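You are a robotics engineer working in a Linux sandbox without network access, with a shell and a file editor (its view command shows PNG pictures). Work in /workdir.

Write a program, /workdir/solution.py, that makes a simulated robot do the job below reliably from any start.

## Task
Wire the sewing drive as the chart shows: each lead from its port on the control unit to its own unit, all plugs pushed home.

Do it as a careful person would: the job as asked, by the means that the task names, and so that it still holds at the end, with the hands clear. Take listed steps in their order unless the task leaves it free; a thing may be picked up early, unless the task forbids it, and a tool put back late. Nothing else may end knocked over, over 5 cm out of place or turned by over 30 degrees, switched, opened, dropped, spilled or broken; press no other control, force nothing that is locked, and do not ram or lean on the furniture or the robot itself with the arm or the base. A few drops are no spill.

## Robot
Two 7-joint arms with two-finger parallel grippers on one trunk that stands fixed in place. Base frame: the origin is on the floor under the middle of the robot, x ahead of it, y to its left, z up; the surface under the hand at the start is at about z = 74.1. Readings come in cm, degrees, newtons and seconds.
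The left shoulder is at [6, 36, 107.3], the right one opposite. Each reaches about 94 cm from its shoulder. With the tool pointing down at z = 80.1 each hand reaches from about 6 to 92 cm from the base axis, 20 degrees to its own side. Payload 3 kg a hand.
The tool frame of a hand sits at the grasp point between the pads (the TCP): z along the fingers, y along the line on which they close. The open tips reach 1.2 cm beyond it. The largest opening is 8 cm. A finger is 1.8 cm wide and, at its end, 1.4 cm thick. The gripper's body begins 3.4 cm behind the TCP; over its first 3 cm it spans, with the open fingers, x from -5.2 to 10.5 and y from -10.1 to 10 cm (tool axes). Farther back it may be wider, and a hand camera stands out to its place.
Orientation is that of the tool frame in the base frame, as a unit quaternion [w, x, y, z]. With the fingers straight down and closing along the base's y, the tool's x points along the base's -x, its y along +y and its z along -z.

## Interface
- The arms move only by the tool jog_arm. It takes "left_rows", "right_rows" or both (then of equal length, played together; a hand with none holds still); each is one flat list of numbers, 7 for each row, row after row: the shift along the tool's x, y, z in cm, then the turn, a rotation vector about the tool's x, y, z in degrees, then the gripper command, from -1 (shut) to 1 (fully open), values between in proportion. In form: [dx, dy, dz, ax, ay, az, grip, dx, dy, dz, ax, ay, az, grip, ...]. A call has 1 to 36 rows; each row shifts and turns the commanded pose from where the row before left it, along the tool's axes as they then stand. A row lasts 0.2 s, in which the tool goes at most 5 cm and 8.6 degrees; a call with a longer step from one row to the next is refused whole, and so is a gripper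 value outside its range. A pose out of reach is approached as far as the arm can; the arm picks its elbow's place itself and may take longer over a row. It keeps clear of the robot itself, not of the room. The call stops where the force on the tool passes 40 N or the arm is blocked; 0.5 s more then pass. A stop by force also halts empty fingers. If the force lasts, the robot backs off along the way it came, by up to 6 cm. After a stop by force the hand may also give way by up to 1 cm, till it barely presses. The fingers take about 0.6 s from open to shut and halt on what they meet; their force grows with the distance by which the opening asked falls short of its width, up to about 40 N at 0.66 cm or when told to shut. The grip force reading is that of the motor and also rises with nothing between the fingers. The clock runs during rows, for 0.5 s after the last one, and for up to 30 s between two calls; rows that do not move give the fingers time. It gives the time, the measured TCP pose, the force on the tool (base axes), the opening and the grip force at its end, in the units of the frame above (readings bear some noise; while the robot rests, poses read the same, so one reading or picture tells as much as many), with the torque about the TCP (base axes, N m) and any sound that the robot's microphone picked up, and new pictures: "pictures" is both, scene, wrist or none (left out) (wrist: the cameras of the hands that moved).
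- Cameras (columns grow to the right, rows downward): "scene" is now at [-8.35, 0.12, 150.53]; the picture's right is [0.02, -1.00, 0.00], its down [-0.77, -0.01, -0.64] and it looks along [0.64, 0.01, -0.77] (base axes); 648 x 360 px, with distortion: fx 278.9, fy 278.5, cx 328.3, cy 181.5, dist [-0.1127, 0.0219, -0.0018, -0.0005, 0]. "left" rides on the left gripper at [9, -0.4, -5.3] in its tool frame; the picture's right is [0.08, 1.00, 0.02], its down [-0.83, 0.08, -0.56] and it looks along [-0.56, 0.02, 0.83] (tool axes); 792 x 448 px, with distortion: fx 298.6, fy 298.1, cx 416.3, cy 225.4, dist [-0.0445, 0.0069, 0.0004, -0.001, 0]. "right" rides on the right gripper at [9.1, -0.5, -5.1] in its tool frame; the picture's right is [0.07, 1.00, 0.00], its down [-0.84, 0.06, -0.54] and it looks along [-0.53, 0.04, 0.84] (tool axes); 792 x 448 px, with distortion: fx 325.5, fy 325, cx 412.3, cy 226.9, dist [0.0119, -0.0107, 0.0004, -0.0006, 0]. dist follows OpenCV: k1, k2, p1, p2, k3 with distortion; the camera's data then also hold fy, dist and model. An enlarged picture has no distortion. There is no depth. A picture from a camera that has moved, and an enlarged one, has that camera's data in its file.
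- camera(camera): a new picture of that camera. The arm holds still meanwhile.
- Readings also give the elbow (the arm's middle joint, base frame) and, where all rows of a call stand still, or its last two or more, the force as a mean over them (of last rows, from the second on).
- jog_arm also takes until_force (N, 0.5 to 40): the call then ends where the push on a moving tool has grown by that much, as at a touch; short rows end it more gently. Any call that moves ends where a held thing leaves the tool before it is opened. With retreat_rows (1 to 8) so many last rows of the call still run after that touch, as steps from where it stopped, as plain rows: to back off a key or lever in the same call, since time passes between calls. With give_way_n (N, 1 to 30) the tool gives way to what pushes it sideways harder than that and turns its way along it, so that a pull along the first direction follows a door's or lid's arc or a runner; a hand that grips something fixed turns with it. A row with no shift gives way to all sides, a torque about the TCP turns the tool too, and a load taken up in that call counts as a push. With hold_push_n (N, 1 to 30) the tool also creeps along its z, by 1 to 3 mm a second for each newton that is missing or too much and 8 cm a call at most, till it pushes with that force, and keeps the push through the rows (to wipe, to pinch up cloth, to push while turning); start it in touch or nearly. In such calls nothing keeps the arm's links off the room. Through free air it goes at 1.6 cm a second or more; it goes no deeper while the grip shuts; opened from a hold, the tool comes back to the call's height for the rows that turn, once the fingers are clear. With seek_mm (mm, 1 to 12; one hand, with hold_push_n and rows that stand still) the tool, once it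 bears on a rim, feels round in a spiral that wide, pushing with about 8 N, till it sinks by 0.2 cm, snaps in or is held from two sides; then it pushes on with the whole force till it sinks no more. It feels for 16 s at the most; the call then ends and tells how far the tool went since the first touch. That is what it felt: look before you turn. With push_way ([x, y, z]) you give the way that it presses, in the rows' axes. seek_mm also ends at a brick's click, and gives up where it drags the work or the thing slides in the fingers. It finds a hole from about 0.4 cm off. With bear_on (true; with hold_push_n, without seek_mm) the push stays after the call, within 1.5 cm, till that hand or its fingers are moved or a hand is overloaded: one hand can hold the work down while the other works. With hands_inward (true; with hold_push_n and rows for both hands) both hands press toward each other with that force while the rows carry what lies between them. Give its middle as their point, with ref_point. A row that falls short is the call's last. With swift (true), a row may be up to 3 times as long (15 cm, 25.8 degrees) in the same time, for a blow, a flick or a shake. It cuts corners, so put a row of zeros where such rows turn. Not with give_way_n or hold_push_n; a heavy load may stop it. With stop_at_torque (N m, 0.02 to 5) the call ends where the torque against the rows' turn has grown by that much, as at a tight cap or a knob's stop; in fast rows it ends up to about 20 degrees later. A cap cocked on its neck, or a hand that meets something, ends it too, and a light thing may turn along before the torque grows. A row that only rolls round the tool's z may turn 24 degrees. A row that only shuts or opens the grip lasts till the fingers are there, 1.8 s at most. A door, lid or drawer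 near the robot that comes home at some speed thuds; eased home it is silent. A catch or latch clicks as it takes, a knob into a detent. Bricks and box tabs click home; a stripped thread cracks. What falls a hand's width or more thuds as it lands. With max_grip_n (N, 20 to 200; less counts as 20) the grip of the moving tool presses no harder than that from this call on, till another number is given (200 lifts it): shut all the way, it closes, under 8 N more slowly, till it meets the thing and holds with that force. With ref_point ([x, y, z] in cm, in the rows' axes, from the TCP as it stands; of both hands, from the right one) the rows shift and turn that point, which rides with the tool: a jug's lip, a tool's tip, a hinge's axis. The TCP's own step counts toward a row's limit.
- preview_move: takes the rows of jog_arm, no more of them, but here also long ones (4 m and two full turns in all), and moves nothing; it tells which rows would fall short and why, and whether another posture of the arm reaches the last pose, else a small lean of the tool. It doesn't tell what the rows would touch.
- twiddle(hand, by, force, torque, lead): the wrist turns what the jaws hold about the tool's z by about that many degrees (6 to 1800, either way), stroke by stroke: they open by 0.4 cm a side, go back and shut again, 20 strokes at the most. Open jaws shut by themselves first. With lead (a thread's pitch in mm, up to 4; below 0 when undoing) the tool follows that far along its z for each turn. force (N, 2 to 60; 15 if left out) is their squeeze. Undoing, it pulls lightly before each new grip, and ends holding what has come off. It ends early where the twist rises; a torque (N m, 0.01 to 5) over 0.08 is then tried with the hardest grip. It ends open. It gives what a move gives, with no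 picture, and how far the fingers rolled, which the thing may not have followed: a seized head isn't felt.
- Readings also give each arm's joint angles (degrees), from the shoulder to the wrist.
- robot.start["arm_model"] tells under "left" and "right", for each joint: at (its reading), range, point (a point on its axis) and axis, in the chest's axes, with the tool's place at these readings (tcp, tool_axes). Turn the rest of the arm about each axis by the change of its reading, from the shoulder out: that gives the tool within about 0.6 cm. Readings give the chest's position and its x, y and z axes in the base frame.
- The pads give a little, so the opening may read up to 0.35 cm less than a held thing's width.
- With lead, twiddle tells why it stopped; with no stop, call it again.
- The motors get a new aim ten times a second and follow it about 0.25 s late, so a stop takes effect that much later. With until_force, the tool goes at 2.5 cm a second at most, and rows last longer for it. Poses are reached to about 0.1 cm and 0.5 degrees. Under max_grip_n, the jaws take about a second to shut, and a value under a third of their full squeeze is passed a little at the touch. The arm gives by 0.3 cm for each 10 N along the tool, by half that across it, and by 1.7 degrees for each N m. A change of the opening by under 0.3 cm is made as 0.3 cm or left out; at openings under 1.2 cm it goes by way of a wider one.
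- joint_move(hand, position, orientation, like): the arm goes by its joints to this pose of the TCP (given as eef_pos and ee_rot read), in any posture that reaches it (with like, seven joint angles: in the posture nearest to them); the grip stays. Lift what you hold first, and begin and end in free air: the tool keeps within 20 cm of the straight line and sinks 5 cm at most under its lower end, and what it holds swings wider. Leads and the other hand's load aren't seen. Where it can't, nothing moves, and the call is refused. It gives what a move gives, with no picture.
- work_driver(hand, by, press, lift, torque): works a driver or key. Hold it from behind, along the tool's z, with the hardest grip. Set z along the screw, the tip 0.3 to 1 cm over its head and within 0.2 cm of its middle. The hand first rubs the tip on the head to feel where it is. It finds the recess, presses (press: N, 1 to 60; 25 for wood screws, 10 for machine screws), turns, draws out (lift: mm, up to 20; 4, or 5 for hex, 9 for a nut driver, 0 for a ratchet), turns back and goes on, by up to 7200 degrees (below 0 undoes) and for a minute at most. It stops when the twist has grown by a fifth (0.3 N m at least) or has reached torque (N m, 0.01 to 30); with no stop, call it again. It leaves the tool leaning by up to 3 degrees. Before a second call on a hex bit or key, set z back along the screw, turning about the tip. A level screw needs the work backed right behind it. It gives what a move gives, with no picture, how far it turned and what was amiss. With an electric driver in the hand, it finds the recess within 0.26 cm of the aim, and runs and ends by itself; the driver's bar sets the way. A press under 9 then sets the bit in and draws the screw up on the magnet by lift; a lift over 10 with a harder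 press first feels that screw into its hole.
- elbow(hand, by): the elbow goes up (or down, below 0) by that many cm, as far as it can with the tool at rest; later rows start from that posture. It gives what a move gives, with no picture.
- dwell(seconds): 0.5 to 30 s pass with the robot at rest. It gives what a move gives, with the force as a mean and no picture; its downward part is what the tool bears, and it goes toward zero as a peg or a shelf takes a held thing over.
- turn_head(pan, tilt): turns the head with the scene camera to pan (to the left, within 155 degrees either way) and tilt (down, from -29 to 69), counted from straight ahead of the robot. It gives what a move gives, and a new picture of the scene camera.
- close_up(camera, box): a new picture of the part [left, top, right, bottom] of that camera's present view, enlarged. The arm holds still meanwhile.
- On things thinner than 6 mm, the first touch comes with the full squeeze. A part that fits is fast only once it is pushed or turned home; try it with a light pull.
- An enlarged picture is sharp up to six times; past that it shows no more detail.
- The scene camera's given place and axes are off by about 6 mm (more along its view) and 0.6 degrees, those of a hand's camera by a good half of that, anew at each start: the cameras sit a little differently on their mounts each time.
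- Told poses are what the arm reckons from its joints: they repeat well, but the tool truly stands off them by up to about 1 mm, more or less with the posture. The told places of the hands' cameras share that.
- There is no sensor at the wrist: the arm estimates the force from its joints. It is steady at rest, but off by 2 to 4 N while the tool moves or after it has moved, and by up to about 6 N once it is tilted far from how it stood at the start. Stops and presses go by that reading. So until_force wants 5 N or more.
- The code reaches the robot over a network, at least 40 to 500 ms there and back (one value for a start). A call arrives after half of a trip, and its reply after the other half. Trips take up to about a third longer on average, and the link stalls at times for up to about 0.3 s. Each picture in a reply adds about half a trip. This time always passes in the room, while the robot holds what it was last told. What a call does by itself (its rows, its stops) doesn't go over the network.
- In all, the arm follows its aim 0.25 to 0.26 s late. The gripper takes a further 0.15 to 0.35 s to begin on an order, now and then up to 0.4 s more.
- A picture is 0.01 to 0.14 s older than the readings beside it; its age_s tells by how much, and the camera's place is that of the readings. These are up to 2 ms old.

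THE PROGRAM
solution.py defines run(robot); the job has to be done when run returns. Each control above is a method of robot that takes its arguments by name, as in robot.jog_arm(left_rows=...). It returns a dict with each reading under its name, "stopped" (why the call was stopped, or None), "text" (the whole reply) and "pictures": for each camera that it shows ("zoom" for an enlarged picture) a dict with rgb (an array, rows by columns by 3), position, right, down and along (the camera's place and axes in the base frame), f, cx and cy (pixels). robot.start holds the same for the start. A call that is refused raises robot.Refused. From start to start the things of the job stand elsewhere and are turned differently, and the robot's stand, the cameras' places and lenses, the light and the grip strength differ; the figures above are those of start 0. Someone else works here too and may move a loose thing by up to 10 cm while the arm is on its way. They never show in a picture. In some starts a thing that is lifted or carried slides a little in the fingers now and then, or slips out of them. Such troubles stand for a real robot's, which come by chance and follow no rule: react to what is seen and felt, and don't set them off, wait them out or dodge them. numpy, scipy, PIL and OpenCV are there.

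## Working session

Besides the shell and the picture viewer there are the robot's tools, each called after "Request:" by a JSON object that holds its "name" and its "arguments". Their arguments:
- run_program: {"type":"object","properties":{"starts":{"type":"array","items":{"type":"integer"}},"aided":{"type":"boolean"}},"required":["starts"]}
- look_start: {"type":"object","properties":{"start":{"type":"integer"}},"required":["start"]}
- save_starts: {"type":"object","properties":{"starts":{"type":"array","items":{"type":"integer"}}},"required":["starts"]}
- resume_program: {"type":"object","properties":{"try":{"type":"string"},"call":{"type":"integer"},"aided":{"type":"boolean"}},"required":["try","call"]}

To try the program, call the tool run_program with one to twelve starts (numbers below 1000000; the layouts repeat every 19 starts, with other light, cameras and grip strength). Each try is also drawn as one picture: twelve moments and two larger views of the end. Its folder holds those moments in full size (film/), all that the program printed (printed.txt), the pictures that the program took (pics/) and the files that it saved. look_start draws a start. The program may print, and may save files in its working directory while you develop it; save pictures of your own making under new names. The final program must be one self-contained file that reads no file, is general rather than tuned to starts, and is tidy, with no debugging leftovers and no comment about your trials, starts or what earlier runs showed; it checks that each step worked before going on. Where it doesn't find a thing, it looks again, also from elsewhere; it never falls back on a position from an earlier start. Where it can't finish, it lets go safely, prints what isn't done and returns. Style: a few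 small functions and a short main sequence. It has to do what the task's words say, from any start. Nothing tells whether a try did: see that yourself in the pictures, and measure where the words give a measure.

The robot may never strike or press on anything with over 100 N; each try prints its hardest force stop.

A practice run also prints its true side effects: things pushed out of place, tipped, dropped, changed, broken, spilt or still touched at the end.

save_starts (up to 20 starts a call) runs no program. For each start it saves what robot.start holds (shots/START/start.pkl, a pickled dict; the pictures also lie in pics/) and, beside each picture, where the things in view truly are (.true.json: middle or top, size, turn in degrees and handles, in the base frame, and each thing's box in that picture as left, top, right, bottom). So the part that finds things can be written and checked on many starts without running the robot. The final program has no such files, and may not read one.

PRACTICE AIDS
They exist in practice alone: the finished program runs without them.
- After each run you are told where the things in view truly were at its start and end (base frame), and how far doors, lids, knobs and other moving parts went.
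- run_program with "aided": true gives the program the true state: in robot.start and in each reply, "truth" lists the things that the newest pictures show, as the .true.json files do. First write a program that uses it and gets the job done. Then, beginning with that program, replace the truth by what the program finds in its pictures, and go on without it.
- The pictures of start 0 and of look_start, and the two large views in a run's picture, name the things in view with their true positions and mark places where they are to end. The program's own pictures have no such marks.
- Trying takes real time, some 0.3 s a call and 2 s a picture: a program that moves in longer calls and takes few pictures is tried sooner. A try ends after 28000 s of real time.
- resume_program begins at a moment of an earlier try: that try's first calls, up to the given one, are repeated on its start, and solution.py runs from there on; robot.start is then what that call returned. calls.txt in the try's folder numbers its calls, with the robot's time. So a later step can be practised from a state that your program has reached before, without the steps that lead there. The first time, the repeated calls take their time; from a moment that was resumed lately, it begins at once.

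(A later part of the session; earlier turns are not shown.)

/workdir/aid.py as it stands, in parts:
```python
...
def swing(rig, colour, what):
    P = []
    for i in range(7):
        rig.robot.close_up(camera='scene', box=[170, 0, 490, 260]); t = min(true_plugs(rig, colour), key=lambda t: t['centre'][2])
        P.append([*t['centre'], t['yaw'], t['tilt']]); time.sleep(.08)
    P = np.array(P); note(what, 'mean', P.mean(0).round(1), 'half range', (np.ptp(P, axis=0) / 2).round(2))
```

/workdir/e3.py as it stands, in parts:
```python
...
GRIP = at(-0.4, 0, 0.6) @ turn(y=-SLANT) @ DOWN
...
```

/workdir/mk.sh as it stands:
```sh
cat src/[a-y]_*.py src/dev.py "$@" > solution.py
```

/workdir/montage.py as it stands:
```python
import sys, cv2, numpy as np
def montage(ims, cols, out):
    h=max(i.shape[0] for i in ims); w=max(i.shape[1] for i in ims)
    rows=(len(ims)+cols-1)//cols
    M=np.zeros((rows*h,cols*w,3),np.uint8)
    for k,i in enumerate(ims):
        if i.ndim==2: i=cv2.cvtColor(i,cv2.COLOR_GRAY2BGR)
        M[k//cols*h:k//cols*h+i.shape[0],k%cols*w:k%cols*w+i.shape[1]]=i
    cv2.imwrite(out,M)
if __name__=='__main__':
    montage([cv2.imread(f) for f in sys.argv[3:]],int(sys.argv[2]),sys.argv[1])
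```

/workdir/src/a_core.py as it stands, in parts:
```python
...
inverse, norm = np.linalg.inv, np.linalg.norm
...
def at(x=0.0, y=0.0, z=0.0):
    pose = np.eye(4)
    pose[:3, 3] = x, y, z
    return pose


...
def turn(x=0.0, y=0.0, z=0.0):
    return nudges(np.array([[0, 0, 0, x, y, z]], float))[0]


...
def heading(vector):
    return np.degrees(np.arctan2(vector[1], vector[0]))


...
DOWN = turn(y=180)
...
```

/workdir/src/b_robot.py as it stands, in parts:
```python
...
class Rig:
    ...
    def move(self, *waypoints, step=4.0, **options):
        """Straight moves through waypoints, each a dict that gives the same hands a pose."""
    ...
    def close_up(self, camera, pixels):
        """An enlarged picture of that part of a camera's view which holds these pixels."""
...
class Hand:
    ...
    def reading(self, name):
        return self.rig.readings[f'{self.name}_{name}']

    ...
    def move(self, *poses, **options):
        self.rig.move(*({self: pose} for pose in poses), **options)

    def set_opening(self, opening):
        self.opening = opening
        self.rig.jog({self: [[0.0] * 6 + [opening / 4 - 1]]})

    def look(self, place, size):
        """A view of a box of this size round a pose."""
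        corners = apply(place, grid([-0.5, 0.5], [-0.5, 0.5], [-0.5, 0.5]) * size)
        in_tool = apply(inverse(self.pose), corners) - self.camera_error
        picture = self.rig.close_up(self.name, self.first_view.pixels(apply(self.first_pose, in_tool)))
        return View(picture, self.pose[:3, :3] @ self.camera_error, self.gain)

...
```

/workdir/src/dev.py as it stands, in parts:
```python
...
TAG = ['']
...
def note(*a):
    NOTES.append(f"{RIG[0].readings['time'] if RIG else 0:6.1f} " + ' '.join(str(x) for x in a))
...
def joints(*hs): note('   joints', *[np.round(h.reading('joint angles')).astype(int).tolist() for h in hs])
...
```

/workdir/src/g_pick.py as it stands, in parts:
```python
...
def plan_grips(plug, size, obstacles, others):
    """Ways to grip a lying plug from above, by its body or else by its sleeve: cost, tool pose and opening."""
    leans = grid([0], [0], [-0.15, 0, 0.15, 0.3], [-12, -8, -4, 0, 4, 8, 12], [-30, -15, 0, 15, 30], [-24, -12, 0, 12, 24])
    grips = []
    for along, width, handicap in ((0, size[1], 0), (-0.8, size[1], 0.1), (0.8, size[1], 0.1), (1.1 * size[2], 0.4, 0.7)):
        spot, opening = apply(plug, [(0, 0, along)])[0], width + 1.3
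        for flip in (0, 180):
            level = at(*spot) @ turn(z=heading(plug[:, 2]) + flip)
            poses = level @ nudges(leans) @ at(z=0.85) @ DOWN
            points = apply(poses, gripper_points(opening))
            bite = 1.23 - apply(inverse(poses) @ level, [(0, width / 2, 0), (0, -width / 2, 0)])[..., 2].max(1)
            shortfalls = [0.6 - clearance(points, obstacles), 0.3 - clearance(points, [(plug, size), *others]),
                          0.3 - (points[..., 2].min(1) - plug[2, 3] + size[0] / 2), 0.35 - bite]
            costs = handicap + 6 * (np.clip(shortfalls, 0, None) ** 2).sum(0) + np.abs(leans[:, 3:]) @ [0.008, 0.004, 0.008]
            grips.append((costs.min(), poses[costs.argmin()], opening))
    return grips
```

```bash
cd /workdir && cat aid.py e3.py off.py show.py; ls runs* tries* 2>/dev/null | head -40
```

```text
def true_plugs(rig, colour):
    return [t for t in rig.robot.truth or [] if t['name'] == colour + ' plug']
def lying(t):
    P = at(*t['centre']) @ turn(z=t['yaw'] - 90) @ turn(y=90)
    return P if P[1, 2] * (-1 if t['name'][0] in 'rw' else 1) > 0 else P @ turn(x=180)
def psize(t, k): return k * np.array([1.35, 1.35, 2.6] if t['name'][0] in 'rw' else [1.4, 1.72, 2.65])
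def aided_pick(rig, drive, holder, colour, gone=()):
    T = [t for t in rig.robot.start['truth'] if 'plug' in t['name'] and t['name'].split()[0] not in gone]; G = []
    for t in T:
        if t['name'].startswith(colour):
            G += plan_grips(lying(t), psize(t, drive.scale), drive.obstacles(), [(lying(o), psize(o, drive.scale)) for o in T if o is not t])
    cost, goal, holder.opening = min([g for g in G if g[1][1, 0] * holder.side > -.3], key=lambda g: g[0])
    holder.move(goal @ at(z=-8)); TAG[0] = 'pre'; holder.look(goal, (9, 9, 2))
    holder.move(goal, step=2); holder.set_opening(0); note(colour, 'picked', round(cost, 2), goal[:3, 2].round(2), holder.reading('grip_width'), holder.reading('wrist_force'))
    return goal
def begin(robot):
    rig = Rig(robot); L, R = rig.hands
    rig.move({h: at(52, 42 * h.side, 104) @ DOWN for h in rig.hands})
    for h in rig.hands: h.calibrate()
    B = find_drive(View(robot.camera(camera='scene')['pictures']['scene']))
    return rig, Drive(R if B[1, 3] < 0 else L, B)
def swing(rig, colour, what):
    P = []
    for i in range(7):
        rig.robot.close_up(camera='scene', box=[170, 0, 490, 260]); t = min(true_plugs(rig, colour), key=lambda t: t['centre'][2])
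        P.append([*t['centre'], t['yaw'], t['tilt']]); time.sleep(.08)
    P = np.array(P); note(what, 'mean', P.mean(0).round(1), 'half range', (np.ptp(P, axis=0) / 2).round(2))
SLANT = 30
GRIP = at(-0.4, 0, 0.6) @ turn(y=-SLANT) @ DOWN
def grab(rig, drive, holder, taker, colour, roll, offset, first):
    B = drive.frame; s = taker.side
    low = lambda: min(true_plugs(rig, colour), key=lambda t: t['centre'][2])
    Y = np.clip((inverse(B) @ [B[0, 3], 0, 0, 1])[1], -6, 8)
    spot = B @ at(-12.5, Y, 0)
    top = lambda h, y, z: spot @ at(0, h.side * y, z) @ turn(z=-90 * h.side) @ DOWN
    side = turn(z=heading(B[:, 0]) - 90 * s)
    wait = at(*spot[:3, 3]) @ side @ at(-14, 0, 22) @ GRIP
    if first:
        holder.move(at(z=44) @ holder.pose, top(holder, -6.5, 46), top(holder, -6.5, 38), step=2)
        holder.move(top(holder, -6.5, 45), step=.25); rig.move({holder: top(holder, -6.5, 53), taker: wait}, step=1.5)
    else:
        rig.move({holder: top(holder, 14, 20), taker: top(taker, 8, 45)}, {holder: top(holder, 16, 26), taker: top(taker, 7, 26)},
                 {holder: top(holder, 14, 28), taker: top(taker, 7, 10)}, {holder: top(holder, 12, 28), taker: top(taker, 5, 4)})
        TAG[0] = 'swap'; rig.close_up('scene', np.array([[170, 0], [490, 220]]))
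        taker.set_opening(4); taker.move(at(0, 3 * s, 5) @ taker.pose, wait); taker.opening = 8
        holder.move(top(holder, 8, 28), step=1); swing(rig, colour, 'down')
        holder.move(top(holder, 8, 41), step=.25); holder.move(top(holder, 8, 47), step=1.5)
    joints(holder, taker); swing(rig, colour, 'up')
    TAG[0] = 'hang_scene'; rig.close_up('scene', np.array([[170, 0], [490, 220]]))
    TAG[0] = 'far'; taker.look(spot @ at(z=13), (12, 12, 16)); t = low()
    note(colour, 'hang', first, (inverse(spot) @ [*t['centre'], 1])[:3].round(1), t['yaw'], t['tilt'])
    if t['centre'][2] < B[2, 3] + 7: raise Setback('low')
    c = at(*t['centre']) @ side
    TAG[0] = 'hang'
    for d in ((-6, 6, 12), (-6, -6, 12), (-5, 0, 6)):
        taker.move(c @ at(*d) @ GRIP); taker.look(c, (4, 4, 7))
    t = low()
    want = (t['yaw'] - 90 - heading(side[:, 0]) + 90) % 180 - 90
    P = at(*t['centre']) @ side @ turn(z=np.clip(want, -25, 25) * (colour not in ('red', 'white')))
    goal = P @ turn(x=-roll * s) @ at(y=-offset * s) @ GRIP
    taker.move(P @ at(-4, 0, 1) @ inverse(P) @ goal); taker.move(goal, step=1.5)
    TAG[0] = 'before'; taker.look(P, (4, 4, 7)); t1 = low()
    taker.set_opening(0)
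    TAG[0] = 'held'; taker.look(taker.pose @ inverse(GRIP), (3, 3, 6)); t2 = low()
    note(colour, 'want', round(want), 'moved', np.round(np.array(t1['centre']) - t['centre'], 1), 'width', taker.reading('grip_width'), 'in hand', (GRIP @ inverse(taker.pose) @ [*t2['centre'], 1])[:3].round(2), t2['tilt'])
    joints(taker)
    if taker.reading('grip_width') < 1: raise Setback('missed')
    return spot
def run(robot):
  try:
    rig, drive = begin(robot); L, R = rig.hands; B = drive.frame; gone = []
    for colour, slot, holder, roll, offset in (('green', 1, L, 20, 0), ('yellow', 2, L, 0, 2.2), ('blue', 3, L, -20, 0), ('white', 4, R, 0, 2.2), ('red', 0, R, 20, 0)):
        rig.move({h: B @ at(-12, 32 * h.side, 25) @ turn(z=-90 * h.side) @ DOWN for h in rig.hands})
        aided_pick(rig, drive, holder, colour, gone); gone.append(colour)
        taker = rig.other(holder); taker.opening = 8
        grab(rig, drive, holder, taker, colour, roll, offset, True)
        spot = grab(rig, drive, taker, holder, colour, roll, offset, False)
        rig.move({h: spot @ at(0, 13 * h.side, 18 + 14 * (h is taker)) @ turn(z=-90 * h.side) @ DOWN for h in rig.hands}, {h: spot @ at(0, 13 * h.side, 18) @ turn(z=-90 * h.side) @ DOWN for h in rig.hands})
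        for h in rig.hands:
            TAG[0] = 'held2'; h.look(h.pose @ inverse(GRIP), (3, 3, 6))
        U = L if slot < 2 else R
        for h, S in ((U, drive.unit_socket(slot)), (rig.other(U), drive.port(slot))):
            o = rig.other(h)
            Yw = (inverse(B) @ S)[1, 3] + o.side * 22
            rig.move({h: S @ at(-4, 0, 15) @ GRIP, o: B @ at(-9, Yw + o.side * 8 * (h is not U), 22) @ turn(z=-90 * o.side) @ DOWN})
            TAG[0] = 'port'; views = [h.look(S, (5, 5, 1))]
            h.move(S @ at(0, 0, 5.5) @ GRIP); views.append(h.look(S @ at(z=3), (3, 3, 8)))
            t = min(true_plugs(rig, colour), key=lambda t: norm(t['centre'] - h.pose[:3, 3]))
            note('in hand', (GRIP @ inverse(h.pose) @ [*t['centre'], 1])[:3].round(2), t['yaw'], t['tilt']); joints(h)
            try: S = find_socket(views, mouth(slot in (0, 4), drive.scale), S, (1, 1, .6), 3 * (slot % 4 > 0))
            except Setback: pass
            d = (GRIP @ inverse(h.pose) @ [*t['centre'], 1])[:3]
            if norm(d) > 2: raise Setback('lost')
            h.move(S @ at(*-d) @ at(0, 0, 3.2) @ GRIP); h.look(S @ at(z=2), (3, 3, 6))
            try: h.move(S @ at(*-d) @ at(0, 0, .8) @ GRIP, step=.3)
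            except Setback as e: note(e)
            note('pushed', rig.readings.get('heard'), h.reading('wrist_force'), (inverse(S) @ h.pose @ inverse(GRIP) @ at(*d))[:3, 3].round(2))
            h.move(at(z=.5) @ h.pose); TAG[0] = 'seated'; h.look(S @ at(z=2), (3, 3, 6)); h.set_opening(2.6); h.move(h.pose @ at(z=-4), S @ at(-8, 0, 14) @ GRIP)
            TAG[0] = 'check'; h.look(S @ at(z=2), (5, 5, 6))
            t = min(true_plugs(rig, colour), key=lambda t: norm(t['centre'] - S[:3, 3])); note('   seated at', (inverse(S) @ [*t['centre'], 1])[:3].round(2), t['tilt'])
        TAG[0] = 'after'; rig.close_up('scene', np.array([[170, 40], [490, 220]]))
  except Setback as e: note('SETBACK', e)
  finally: save_log()
import pickle, glob, sys, time, os
from montage import montage
for _f in sorted(glob.glob('/workdir/src/[a-y]_*.py')): exec(compile(open(_f).read(), _f, 'exec'))
np.set_printoptions(suppress=True, linewidth=200)
def load(run, st='*'):
    return pickle.load(open(glob.glob(f'/workdir/runs/{int(run):03d}_start{st}/**/log.pkl', recursive=True)[0], 'rb'))
def survey_log(st): return load(9 if st == 14 else 10 if st < 12 else 11, st)
def rgb(e):
    p = e['pic']
    if 'rgb' not in p: p['rgb'] = cv2.imdecode(p['png'], 1)
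    return p['rgb']
def V(e): rgb(e); return View(e['pic'], e['shift'], e['gain'])
def bgr(e): return np.ascontiguousarray(rgb(e)[:, :, ::-1])
def draw(im, view, shape, pose, col=(0, 0, 255), r=1):
    w = view.across(shape, pose[None], .1)[2][0]
    for u, v in view.pixels(apply(pose, shape[w > 1e-4, 0])):
        if abs(u) < 1e4 and abs(v) < 1e4: cv2.circle(im, (int(round(u)), int(round(v))), r, col, -1)
    return im
def crop(im, view, P, half, size=200):
    u, v = view.pixels(P); s = half * norm(view.matrix[0] - view.matrix[2] * (view.matrix[0] @ view.matrix[2])) / ((P - view.eye) @ view.matrix[2])
    k = size / 2 / s
    return cv2.warpAffine(im, np.float32([[k, 0, size / 2 - k * u], [0, k, size / 2 - k * v]]), (size, size))
def label(im, s): cv2.putText(im, s, (3, 14), 0, .45, (255, 0, 255), 1); return im
def flat(view, pose, X, Y, s=20, mul=1):
    xs, ys = np.arange(X, -X, -1 / s), np.arange(Y, -Y, -1 / s)
    G = np.stack([*np.meshgrid(xs, ys, indexing='ij'), np.zeros((len(xs), len(ys)))], -1)
    return np.uint8(np.nan_to_num(view.colours(apply(pose, G)) * mul).clip(0, 255)[:, :, ::-1]).copy()
def note(*a): pass
from off import *
L=load(sys.argv[1],sys.argv[2]); cols=int(sys.argv[3]); sel=sys.argv[4:]
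E=[(i,e) for i,e in enumerate(L) if e['tag'] in sel or str(i) in sel or f"{e['tag']}:{e.get('colour')}" in sel or any('-' in s and int(s.split('-')[0])<=i<=int(s.split('-')[1]) for s in sel)]
w=min(1500//cols,792)
montage([label(cv2.resize(bgr(e),(w,w*448//792),interpolation=cv2.INTER_AREA),f"{i} {e['tag']} {e.get('time')}") for i,e in E],cols,'v/a.png')
runs:
002_start0
003_start0
004_start0
005_start0
005_start1
005_start11
005_start12
005_start13
005_start17
005_start6
005_start7
006_start0
007_start0
008_start0
009_start14
010_start0
010_start1
010_start10
010_start11
010_start2
010_start3
010_start4
010_start5
010_start6
010_start7
010_start8
010_start9
011_start12
011_start13
011_start15
011_start16
011_start17
011_start18
012_start0
012_start17
013_start17
014_start17
015_start0
015_start17
```

View /workdir/start0/pics/000_scene.png

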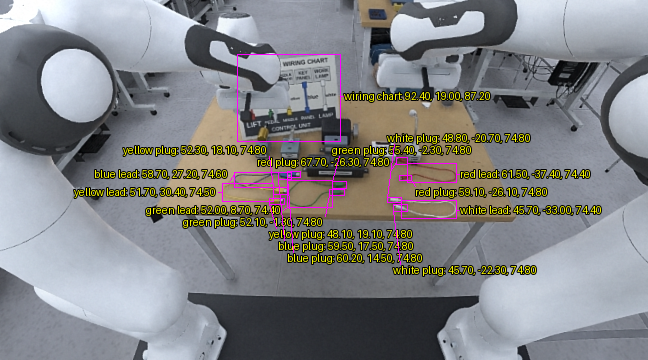

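```bash
cd /workdir && ls runs | tail -8; ls runs/015_start17 runs/015_start17/*/ | head -60; python show.py 10 0 2 4-13
```

```text
012_start0
012_start17
013_start17
014_start17
015_start0
015_start17
016_start0
017_start17
runs/015_start17:
calls.txt
film
film.png
log.pkl
notes.txt
pics
printed.txt
solution.py

runs/015_start17/film/:
00_0s.png
01_2s.png
02_2s.png
03_10s.png
04_16s.png
05_24s.png
06_24s.png
07_30s.png
08_36s.png
09_41s.png
10_41s.png
11_43s.png

runs/015_start17/pics/:
000_left.json
000_left.png
000_right.json
000_right.png
000_scene.json
000_scene.png
002_zoom.json
002_zoom.png
003_zoom.json
003_zoom.png
004_scene.json
004_scene.png
006_zoom.json
006_zoom.png
008_zoom.json
008_zoom.png
012_zoom.json
012_zoom.png
021_zoom.json
021_zoom.png
022_zoom.json
022_zoom.png
023_zoom.json
023_zoom.png
024_zoom.json
024_zoom.png
025_zoom.json
025_zoom.png
026_zoom.json
026_zoom.png
027_zoom.json
027_zoom.png
028_zoom.json
028_zoom.png
029_zoom.json
```

View /workdir/v/a.png

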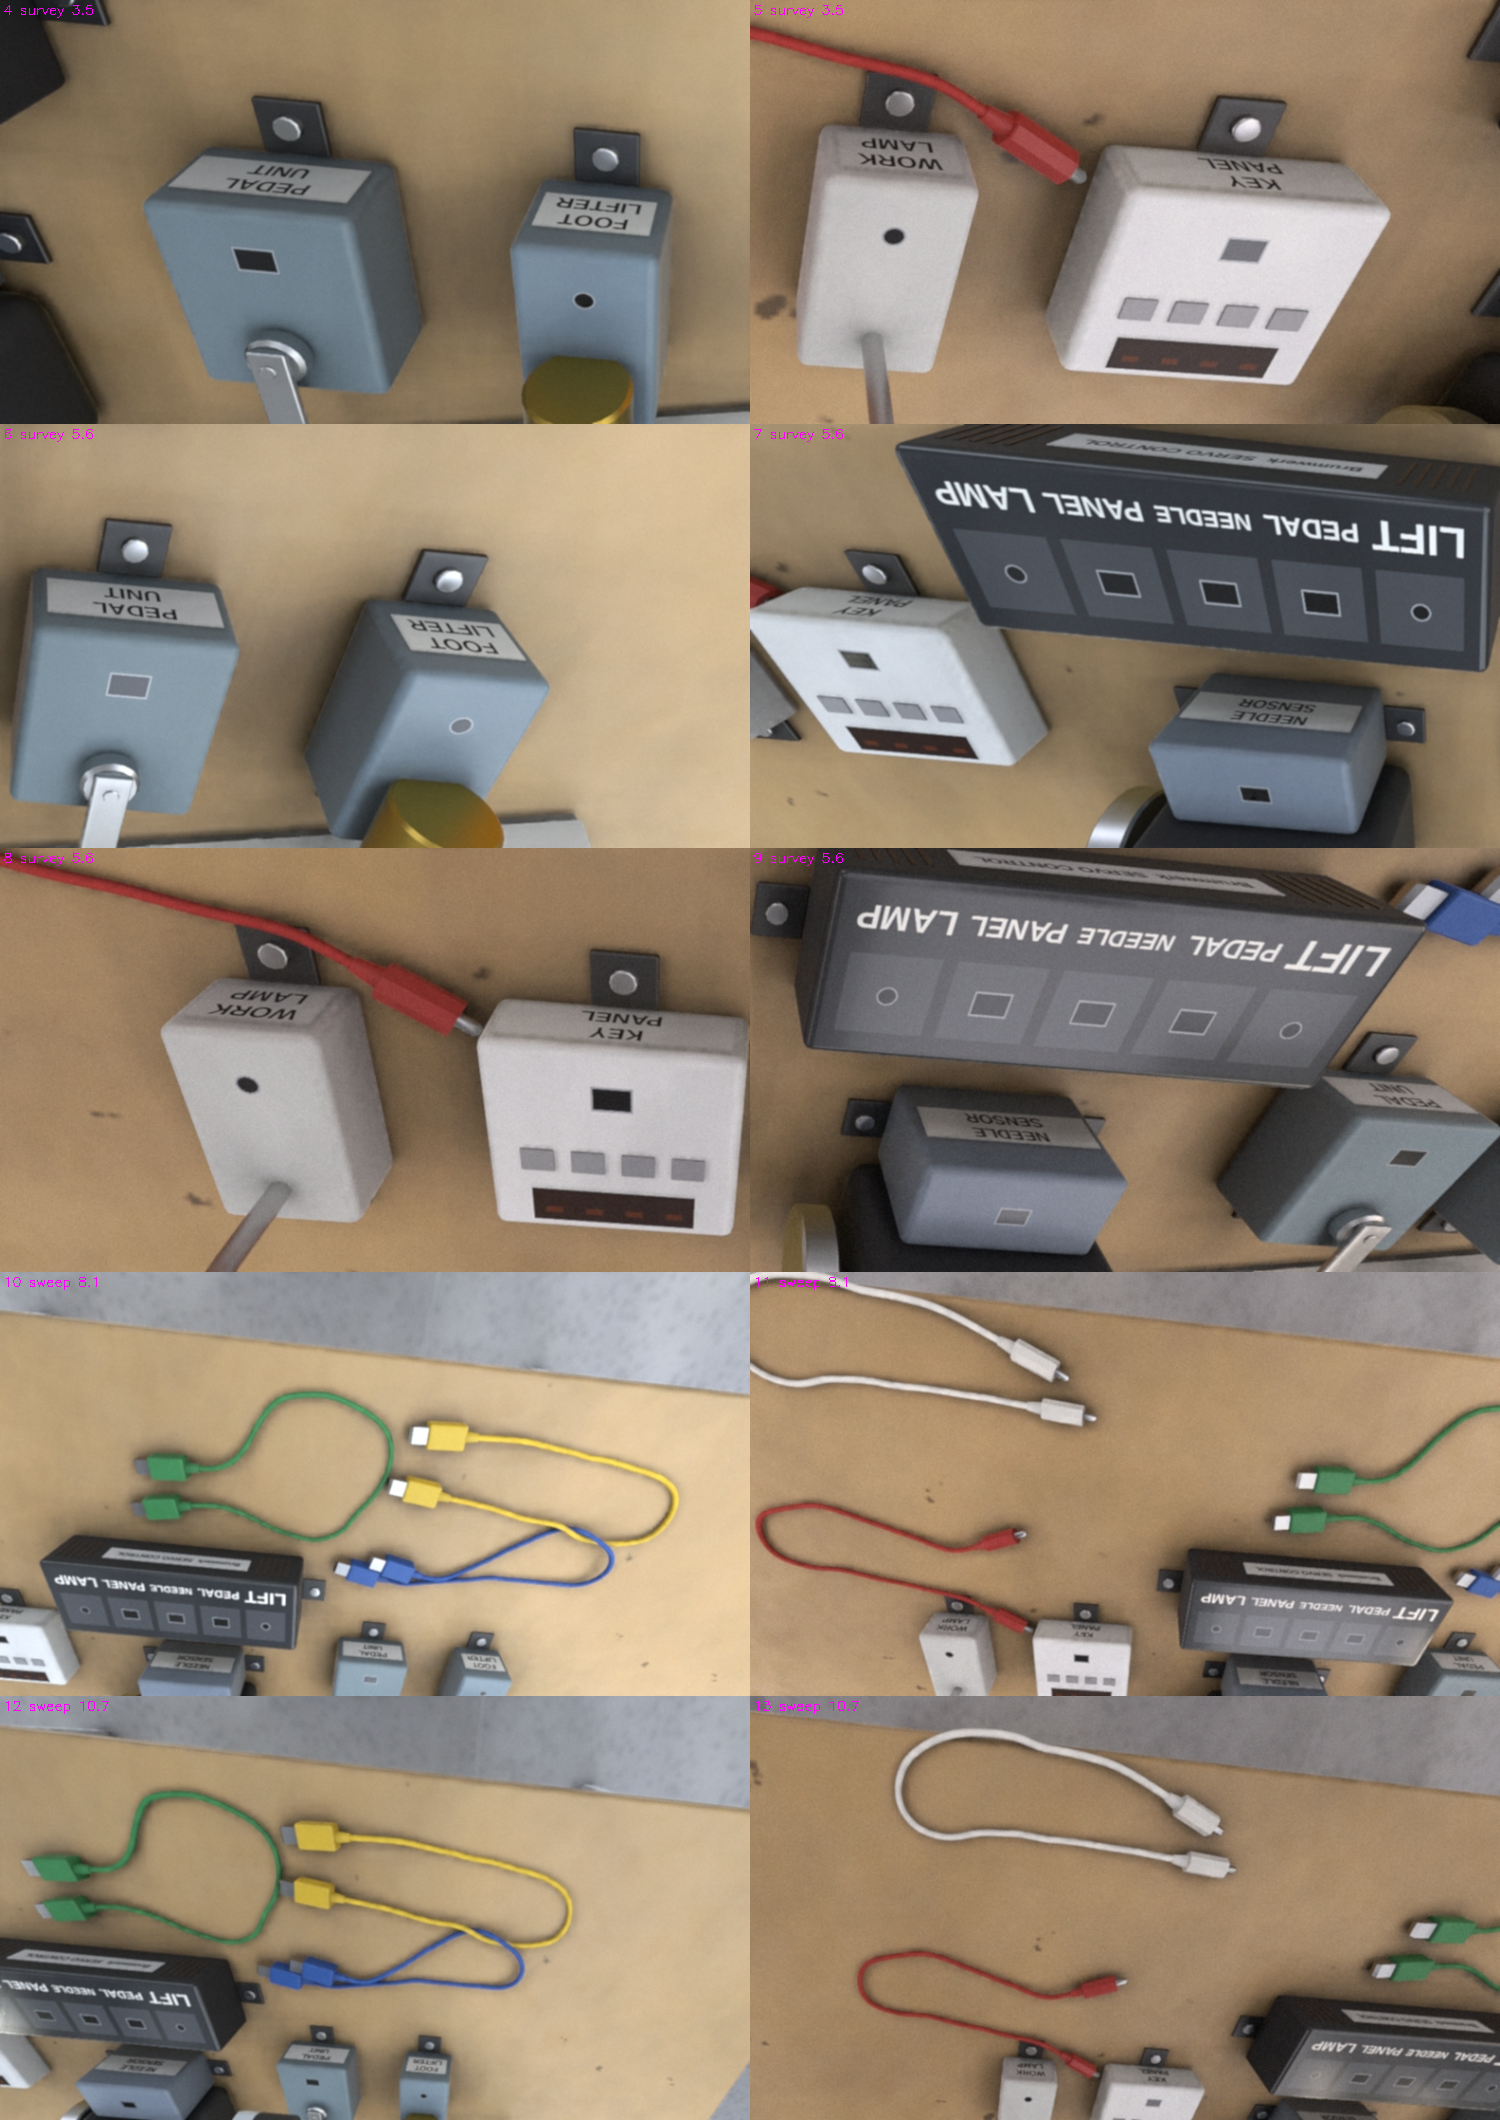

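```bash
cd /workdir && python - <<'E'
s=open('src/g_pick.py').read()
s=s.replace("""            costs = handicap + 6 * (np.clip(shortfalls, 0, None) ** 2).sum(0) + np.abs(leans[:, 3:]) @ [0.008, 0.004, 0.008]""",
"""            costs = handicap + [6, 20, 20, 20] @ np.clip(shortfalls, 0, None) ** 2 + np.abs(leans[:, 3:]) @ [0.008, 0.004, 0.008]""")
s=s.replace("width + 1.3","width + 1.2")
open('src/g_pick.py','w').write(s)
s=open('aid.py').read()
s=s.replace("holder.move(goal, step=2);","holder.move(goal @ at(z=-2.2)); holder.move(goal, step=.5, until_force=12);")
open('aid.py','w').write(s)
s=open('e3.py').read()
s=s.replace("SLANT = 30","SLANT = 33")
s=s.replace("(('green', 1, L, 20, 0), ('yellow', 2, L, 0, 2.2), ('blue', 3, L, -20, 0), ('white', 4, R, 0, 2.2), ('red', 0, R, 20, 0))",
"(('green', 1, L, -10, 1.4), ('yellow', 2, L, 0, 2.4), ('blue', 3, L, -20, 0), ('white', 4, R, 0, 2.4), ('red', 0, R, -10, 1.4))")
open('e3.py','w').write(s)
E
./mk.sh aid.py e3.py
```

```text
(no output)
```

Request:
{"name": "run_program", "arguments": {"starts": [0,17], "aided": true}}

```text
start 0: the program ran to its end; ended at 17 s after 13 calls; force stops 0; side effects: drive green lead b is still touched; picture: runs/018_start0/film.png
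truly, at the start (base frame, cm): red lead middle [61.5, -37.4, 74.4]; red plug middle [59.1, -26.1, 74.8], turned 21.0 degrees; red plug middle [67.7, -26.3, 74.8], turned -31.0 degrees; green lead middle [52.0, 8.7, 74.4]; green plug middle [52.1, -1.3, 74.8], turned 2.0 degrees; green plug middle [55.4, -2.3, 74.8], turned 7.0 degrees; yellow lead middle [51.7, 30.4, 74.5]; yellow plug middle [48.1, 19.1, 74.8], turned 2.0 degrees; yellow plug middle [52.3, 18.1, 74.8], turned -8.0 degrees; blue lead middle [58.7, 27.2, 74.6]; blue plug middle [59.5, 17.5, 74.8], turned -14.0 degrees; blue plug middle [60.2, 14.5, 74.8], turned -14.0 degrees; white lead middle [45.7, -33.0, 74.4]; white plug middle [45.7, -22.3, 74.8], turned -24.0 degrees; white plug middle [48.8, -20.7, 74.8], turned -6.0 degrees; wiring chart middle [92.4, 19.0, 87.2], turned -78.0 degrees
truly, at the end (base frame, cm): red lead middle [61.5, -37.4, 74.4]; red plug middle [59.1, -26.1, 74.8], turned 21.0 degrees; red plug middle [67.7, -26.3, 74.8], turned -31.0 degrees; green lead middle [52.1, 8.7, 74.4]; green plug middle [52.1, -1.3, 74.8], turned 2.0 degrees; green plug middle [55.5, -2.4, 74.8], turned 7.0 degrees; yellow lead middle [51.7, 30.4, 74.5]; yellow plug middle [48.1, 19.1, 74.8], turned 2.0 degrees; yellow plug middle [52.3, 18.1, 74.8], turned -8.0 degrees; blue lead middle [58.7, 27.2, 74.6]; blue plug middle [59.5, 17.5, 74.8], turned -14.0 degrees; blue plug middle [60.2, 14.5, 74.8], turned -14.0 degrees; white lead middle [45.7, -33.0, 74.4]; white plug middle [45.7, -22.3, 74.8], turned -24.0 degrees; white plug middle [48.8, -20.7, 74.8], turned -6.0 degrees; wiring chart middle [92.4, 19.0, 87.2], turned -78.0 degrees

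start 17: the program ran to its end; ended at 46 s after 37 calls; force stops 0; side effects: drive green lead a is still touched; drive green lead is still touched; picture: runs/018_start17/film.png
truly, at the start (base frame, cm): red lead middle [49.7, -29.1, 74.8]; red plug middle [43.3, -19.9, 75.3], turned 22.0 degrees; red plug middle [48.5, -16.2, 75.3], turned -4.0 degrees; green lead middle [41.3, -1.0, 74.8]; green plug middle [36.5, -12.6, 75.3], turned -23.0 degrees; green plug middle [40.7, -12.8, 75.3], turned 0.0 degrees; yellow lead middle [35.2, 31.5, 74.8]; yellow plug middle [33.9, 16.7, 75.3], turned 7.0 degrees; yellow plug middle [42.4, 23.7, 75.3], turned 4.0 degrees; blue lead middle [42.1, 33.2, 75.1]; blue plug middle [44.2, 21.1, 75.3], turned -10.0 degrees; blue plug middle [51.8, 25.2, 75.3], turned 41.0 degrees; white lead middle [30.8, -31.5, 74.1]; white plug middle [34.6, -21.8, 75.2], turned -53.0 degrees; white plug middle [38.5, -21.1, 75.2], turned -33.0 degrees; wiring chart middle [82.0, 36.0, 86.8], turned -84.0 degrees
truly, at the end (base frame, cm): red lead middle [49.7, -29.1, 74.8]; red plug middle [43.3, -19.9, 75.3], turned 21.0 degrees; red plug middle [48.5, -16.2, 75.3], turned -4.0 degrees; green lead middle [39.6, 2.2, 109.3]; green plug middle [39.5, -6.2, 126.6], turned 0.0 degrees; green plug middle [40.5, 3.5, 87.7], turned 145.0 degrees; yellow lead middle [35.2, 31.5, 74.8]; yellow plug middle [33.9, 16.7, 75.3], turned 7.0 degrees; yellow plug middle [42.4, 23.7, 75.3], turned 4.0 degrees; blue lead middle [42.1, 33.2, 75.1]; blue plug middle [44.2, 21.1, 75.3], turned -10.0 degrees; blue plug middle [51.8, 25.2, 75.3], turned 41.0 degrees; white lead middle [30.8, -31.5, 74.1]; white plug middle [34.6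, -21.8, 75.2], turned -53.0 degrees; white plug middle [38.5, -21.1, 75.2], turned -33.0 degrees
```

```bash
cd /workdir && cat runs/018*/notes.txt | cut -c1-220
```

```text
   6.4 socket 0.33 [ 2.73  0.48 -0.39] -1.6
   6.4 socket 0.37 [-0.19 -0.24  0.21] 0.0
   6.4 socket 0.59 [-0.17  0.2   0.26] 0.0
  16.8 SETBACK stopped in row 5 (left hand): the force on the tool changed by as much as was asked; the commanded pose now lies on the row's line, as far along as the tool got
   6.3 socket 0.46 [0.03 0.74 1.04] -1.0
   6.3 socket 0.55 [ 0.16  0.41 -0.27] -0.0
   6.3 socket 0.86 [ 0.21 -0.58 -0.35] -0.0
  19.7 green picked 0.06 [-0. -0. -1.] 1.83 [-0.6, 0.9, 0.3]
  36.0    joints [30, -3, 21, 92, 1, 91, -40] [52, -23, -25, 162, 42, 29, -98]
  36.0 up mean [ 39.9   0.6  87.2 172.9   3.7] half range [0.15 0.2  0.   0.5  0.5 ]
  36.0 green hang True [ 0.3  0.3 12.8] 173.0 4
  45.9 green want -6 moved [1.  4.1 0.5] width 0.0 in hand [ 2.7  -1.78  0.48] 4
  45.9    joints [79, 11, -25, 142, 113, 12, -140]
  45.9 SETBACK missed
```

```bash
cd /workdir && python show.py 18 17 3 hang_scene far hang before held; tail -4 runs/018_start0/calls.txt | cut -c1-300; python - <<'E'
import cv2,glob
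from montage import montage
f=sorted(glob.glob('runs/018_start17/film/*.png'))[-2:]+sorted(glob.glob('runs/018_start0/film/*.png'))[-1:]
print(cv2.imread(f[0]).shape)
im=cv2.imread('runs/018_start17/film.png'); print(im.shape)
h=im.shape[0]
cv2.imwrite('v/b.png',im[h*3//5:])
E
```

```text
10 13.5 s jog_arm
11 13.6 s close_up
12 14.8 s jog_arm
13 16.8 s jog_arm
(400, 640, 3)
(1000, 1280, 3)
```

View /workdir/v/a.png

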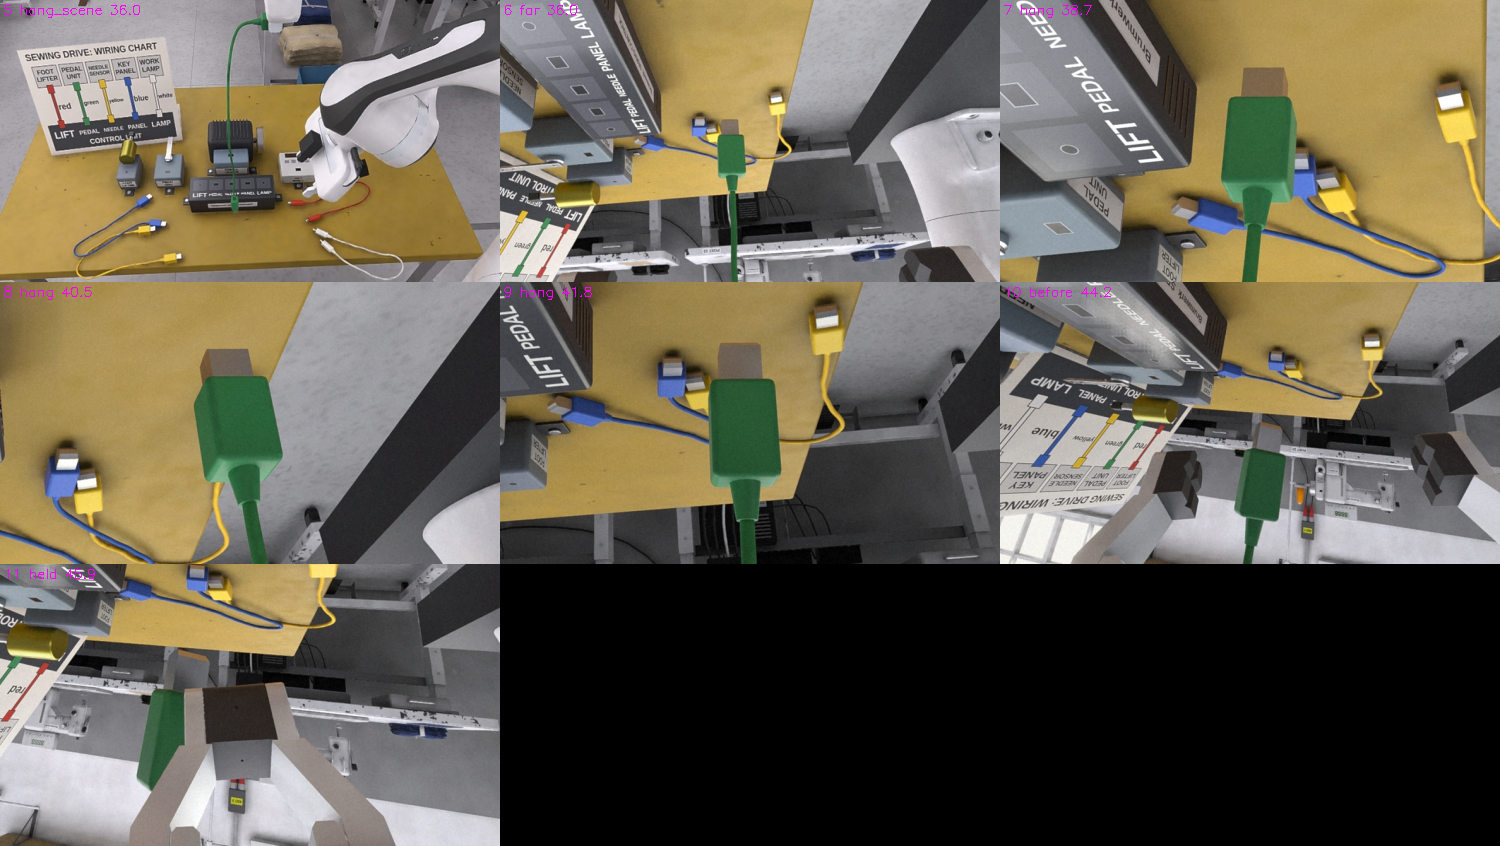

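View /workdir/v/b.png

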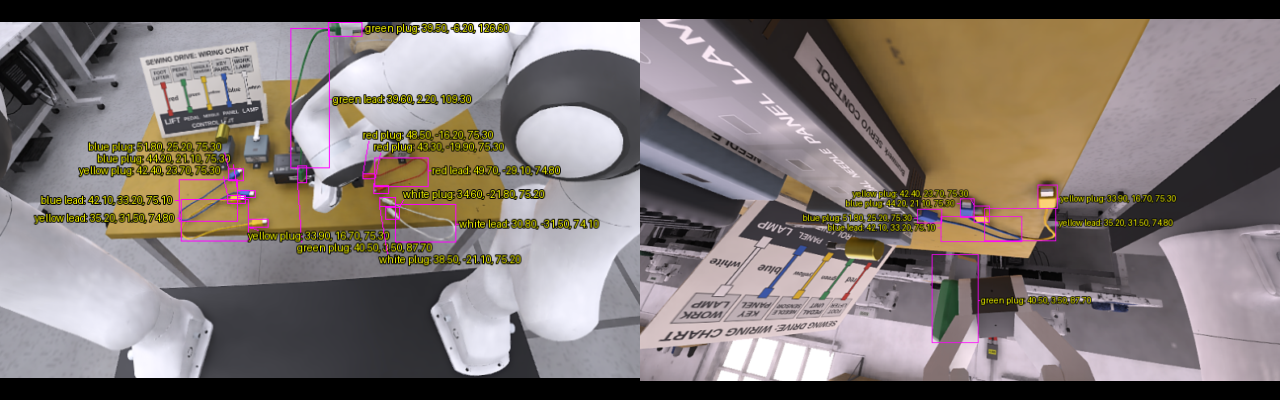

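```bash
cd /workdir
python - <<'E'
s=open('aid.py').read()
s=s.replace("holder.move(goal @ at(z=-2.2)); holder.move(goal, step=.5, until_force=12);","""holder.move(goal @ at(z=-2.2))
    try: holder.move(goal, step=.5, until_force=12)
    except Setback: note('touch', (inverse(goal) @ holder.pose)[:3, 3].round(2), holder.opening, holder.reading('wrist_force'), goal[:3, 3].round(2))
    TAG[0] = 'down'; holder.look(goal, (6, 6, 2))
   """)
open('aid.py','w').write(s)
s=open('e3.py').read()
a=s.index("    Y = np.clip"); b=s.index("    joints(holder, taker); swing")
s=s[:a]+"""    Y = np.clip((inverse(B) @ [B[0, 3], 0, 0, 1])[1], -6, 8)
    spot = at(*(B @ at(-12, Y, 0))[:3, 3])
    side = turn(z=heading(spot[:2, 3] - [6, 36 * s]) + 90 * s)
    top = lambda x, z: spot @ side @ at(x, 0, z) @ DOWN
    own = lambda h, y, z: spot @ at(0, h.side * y, z) @ turn(z=-60 * h.side) @ DOWN
    wait = spot @ side @ at(-10, 0, 19) @ GRIP
    if first:
        holder.move(at(z=44) @ holder.pose, top(6.5, 46), top(6.5, 38), step=2)
        holder.move(top(6.5, 45), step=.25); holder.move(top(6.5, 51), step=1); taker.move(wait)
    else:
        rig.move({holder: own(holder, 14, 20), taker: own(taker, 6, 46)}, {holder: own(holder, 18, 22), taker: own(taker, 10, 26)},
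                 {holder: own(holder, 18, 22), taker: own(taker, 8, 10)}, {holder: own(holder, 18, 22), taker: own(taker, 6, 2)})
        TAG[0] = 'swap'; rig.close_up('scene', np.array([[170, 0], [490, 260]]))
        taker.set_opening(4); taker.move(at(0, 0, 5) @ taker.pose, own(taker, 26, 20)); taker.opening = 8
        holder.move(top(-7, 28), step=1); swing(rig, colour, 'down')
        holder.move(top(-7, 41), step=.25); holder.move(top(-7, 47), step=1); taker.move(wait)
"""+s[b:]
s=s.replace("goal = P @ turn(x=-roll * s) @ at(y=-offset * s) @ GRIP","goal = P @ turn(x=-roll * s) @ at(y=offset * s) @ GRIP")
s=s.replace("spot @ at(z=13)","spot @ at(z=11)").replace("B[2, 3] + 7","B[2, 3] + 5")
s=s.replace("(('green', 1, L, -10, 1.4), ('yellow', 2, L, 0, 2.4), ('blue', 3, L, -20, 0), ('white', 4, R, 0, 2.4), ('red', 0, R, -10, 1.4))",
"(('green', 1, L, 0, 2.3), ('yellow', 2, L, 10, 1.3), ('blue', 3, L, 20, 0), ('white', 4, R, 0, 2.3), ('red', 0, R, 10, 1.3))")
open('e3.py','w').write(s)
E
./mk.sh aid.py e3.py
```

```text
(no output)
```

Request:
{"name": "run_program", "arguments": {"starts": [0,17], "aided": true}}

```text
start 0: the program ran to its end; ended at 48 s after 39 calls; force stops 0; side effects: drive green lead a is still touched; drive green lead is still touched; picture: runs/019_start0/film.png
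truly, at the start (base frame, cm): red lead middle [61.5, -37.4, 74.4]; red plug middle [59.1, -26.1, 74.8], turned 21.0 degrees; red plug middle [67.7, -26.3, 74.8], turned -31.0 degrees; green lead middle [52.0, 8.7, 74.4]; green plug middle [52.1, -1.3, 74.8], turned 2.0 degrees; green plug middle [55.4, -2.3, 74.8], turned 7.0 degrees; yellow lead middle [51.7, 30.4, 74.5]; yellow plug middle [48.1, 19.1, 74.8], turned 2.0 degrees; yellow plug middle [52.3, 18.1, 74.8], turned -8.0 degrees; blue lead middle [58.7, 27.2, 74.6]; blue plug middle [59.5, 17.5, 74.8], turned -14.0 degrees; blue plug middle [60.2, 14.5, 74.8], turned -14.0 degrees; white lead middle [45.7, -33.0, 74.4]; white plug middle [45.7, -22.3, 74.8], turned -24.0 degrees; white plug middle [48.8, -20.7, 74.8], turned -6.0 degrees; wiring chart middle [92.4, 19.0, 87.2], turned -78.0 degrees
truly, at the end (base frame, cm): red lead middle [61.5, -37.4, 74.4]; red plug middle [59.1, -26.1, 74.8], turned 21.0 degrees; red plug middle [67.7, -26.3, 74.8], turned -31.0 degrees; green lead middle [50.7, -1.5, 106.4]; green plug middle [56.1, -5.4, 123.8], turned 39.0 degrees; green plug middle [50.9, 1.6, 85.2], turned -124.0 degrees; yellow lead middle [51.7, 30.4, 74.5]; yellow plug middle [48.1, 19.1, 74.8], turned 2.0 degrees; yellow plug middle [52.3, 18.1, 74.8], turned -8.0 degrees; blue lead middle [58.7, 27.2, 74.6]; blue plug middle [59.5, 17.5, 74.8], turned -14.0 degrees; blue plug middle [60.2, 14.5, 74.8], turned -14.0 degrees; white lead middle [45.7, -33.0, 74.4]; white plug middle [45.7, -22.3, 74.8], turned -24.0 degrees; white plug middle [48.8, -20.7, 74.8], turned -6.0 degrees

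start 17: the program ran to its end; ended at 57 s after 40 calls; force stops 1, the hardest at 90 N; side effects: drive green lead a is still touched; drive green lead b is still touched; drive green lead is still touched; picture: runs/019_start17/film.png
truly, at the start (base frame, cm): red lead middle [49.7, -29.1, 74.8]; red plug middle [43.3, -19.9, 75.3], turned 22.0 degrees; red plug middle [48.5, -16.2, 75.3], turned -4.0 degrees; green lead middle [41.3, -1.0, 74.8]; green plug middle [36.5, -12.6, 75.3], turned -23.0 degrees; green plug middle [40.7, -12.8, 75.3], turned 0.0 degrees; yellow lead middle [35.2, 31.5, 74.8]; yellow plug middle [33.9, 16.7, 75.3], turned 7.0 degrees; yellow plug middle [42.4, 23.7, 75.3], turned 4.0 degrees; blue lead middle [42.1, 33.2, 75.1]; blue plug middle [44.2, 21.1, 75.3], turned -10.0 degrees; blue plug middle [51.8, 25.2, 75.3], turned 41.0 degrees; white lead middle [30.8, -31.5, 74.1]; white plug middle [34.6, -21.8, 75.2], turned -53.0 degrees; white plug middle [38.5, -21.1, 75.2], turned -33.0 degrees; wiring chart middle [82.0, 36.0, 86.8], turned -84.0 degrees
truly, at the end (base frame, cm): red lead middle [49.7, -29.1, 74.8]; red plug middle [43.3, -19.9, 75.3], turned 21.0 degrees; red plug middle [48.5, -16.2, 75.3], turned -4.0 degrees; green lead middle [39.0, -3.1, 86.5]; green plug middle [40.2, 6.2, 75.4], turned 30.0 degrees; green plug middle [40.1, -17.9, 95.8], turned -30.0 degrees; yellow lead middle [35.2, 31.5, 74.8]; yellow plug middle [33.9, 16.7, 75.3], turned 7.0 degrees; yellow plug middle [42.4, 23.7, 75.3], turned 4.0 degrees; blue lead middle [42.1, 33.2, 75.1]; blue plug middle [44.2, 21.1, 75.3], turned -10.0 degrees; blue plug middle [51.8, 25.2, 75.3], turned 41.0 degrees;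 white lead middle [30.8, -31.5, 74.1]; white plug middle [34.6, -21.8, 75.2], turned -53.0 degrees; white plug middle [38.5, -21.1, 75.2], turned -33.0 degrees
```

```bash
cd /workdir && cat runs/019*/notes.txt | grep -v ' 6\.. socket' | cut -c1-220
```

```text
  16.5 touch [-0.02 -0.04 -0.51] 2.9097290631920893 [0.4, 3.2, 1.5] [52.01 -0.51 75.65]
  17.8 green picked 0.74 [ 0.07  0.01 -1.  ] 1.62 [0.9, 2.9, 0.7]
  37.8    joints [31, 18, 10, 68, -3, 94, -10] [89, 27, -35, 110, -19, 60, 118]
  37.8 up mean [  51.1   -0.4   85.  -118.     7.9] half range [0.  0.  0.  0.  0.5]
  37.8 green hang True [-0.4 -0.7 10.9] -118.0 8
  47.7 green want 23 moved [ 0.7 -0.1  0. ] width 0.0 in hand [-1.24  4.07  0.15] 8
  47.7    joints [94, 31, -51, 133, -25, 20, 99]
  47.7 SETBACK missed
   7.4 socket 0.46 [0.07 0.77 1.  ] -0.9
   7.4 socket 0.56 [ 0.16  0.41 -0.26] 0.0
   7.4 socket 0.87 [ 0.19 -0.61 -0.34] 0.0
  20.0 green picked 0.07 [-0. -0. -1.] 1.83 [-0.5, 1.6, 0.3]
  40.0    joints [28, 1, 18, 91, 0, 89, 3] [-39, -40, 104, 128, 8, 53, 102]
  40.0 up mean [  40.3    0.6   84.9 -140.     3.7] half range [0.   0.   0.05 0.   0.5 ]
  40.0 green hang True [ 0.1  0.4 10.5] -140.0 4
  49.8 green want -7 moved [0. 0. 0.] width 1.92 in hand [-0.08 -0.08  0.11] 1
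  49.8    joints [-53, -44, 113, 135, 15, 40, 99]
  56.9 SETBACK stopped in row 29 (left hand): the force on the tool passed its limit at 90 N (the readings are from after the stop); the commanded pose is now the measured one
```

```bash
cd /workdir && cat > film.py <<'E'
import cv2,glob,sys
from montage import montage
ims=[]
for a in sys.argv[2:]:
    r,s,i=a.split(':'); f=sorted(glob.glob(f'runs/{int(r):03d}_start{s}/film/*.png'))
    for k in i.split(','):
        im=cv2.imread(f[int(k)]); cv2.putText(im,s+' '+f[int(k)].split('/')[-1],(3,14),0,.45,(255,0,255),1); ims.append(im)
c=int(sys.argv[1]); w=min(640,1500//c)
montage([cv2.resize(i,(w,w*400//640),interpolation=cv2.INTER_AREA) for i in ims],c,'v/b.png')
E
python film.py 3 19:17:8,10,11 19:0:9,10,11; python show.py 19 0 3 down before held
```

```text
(no output)
```

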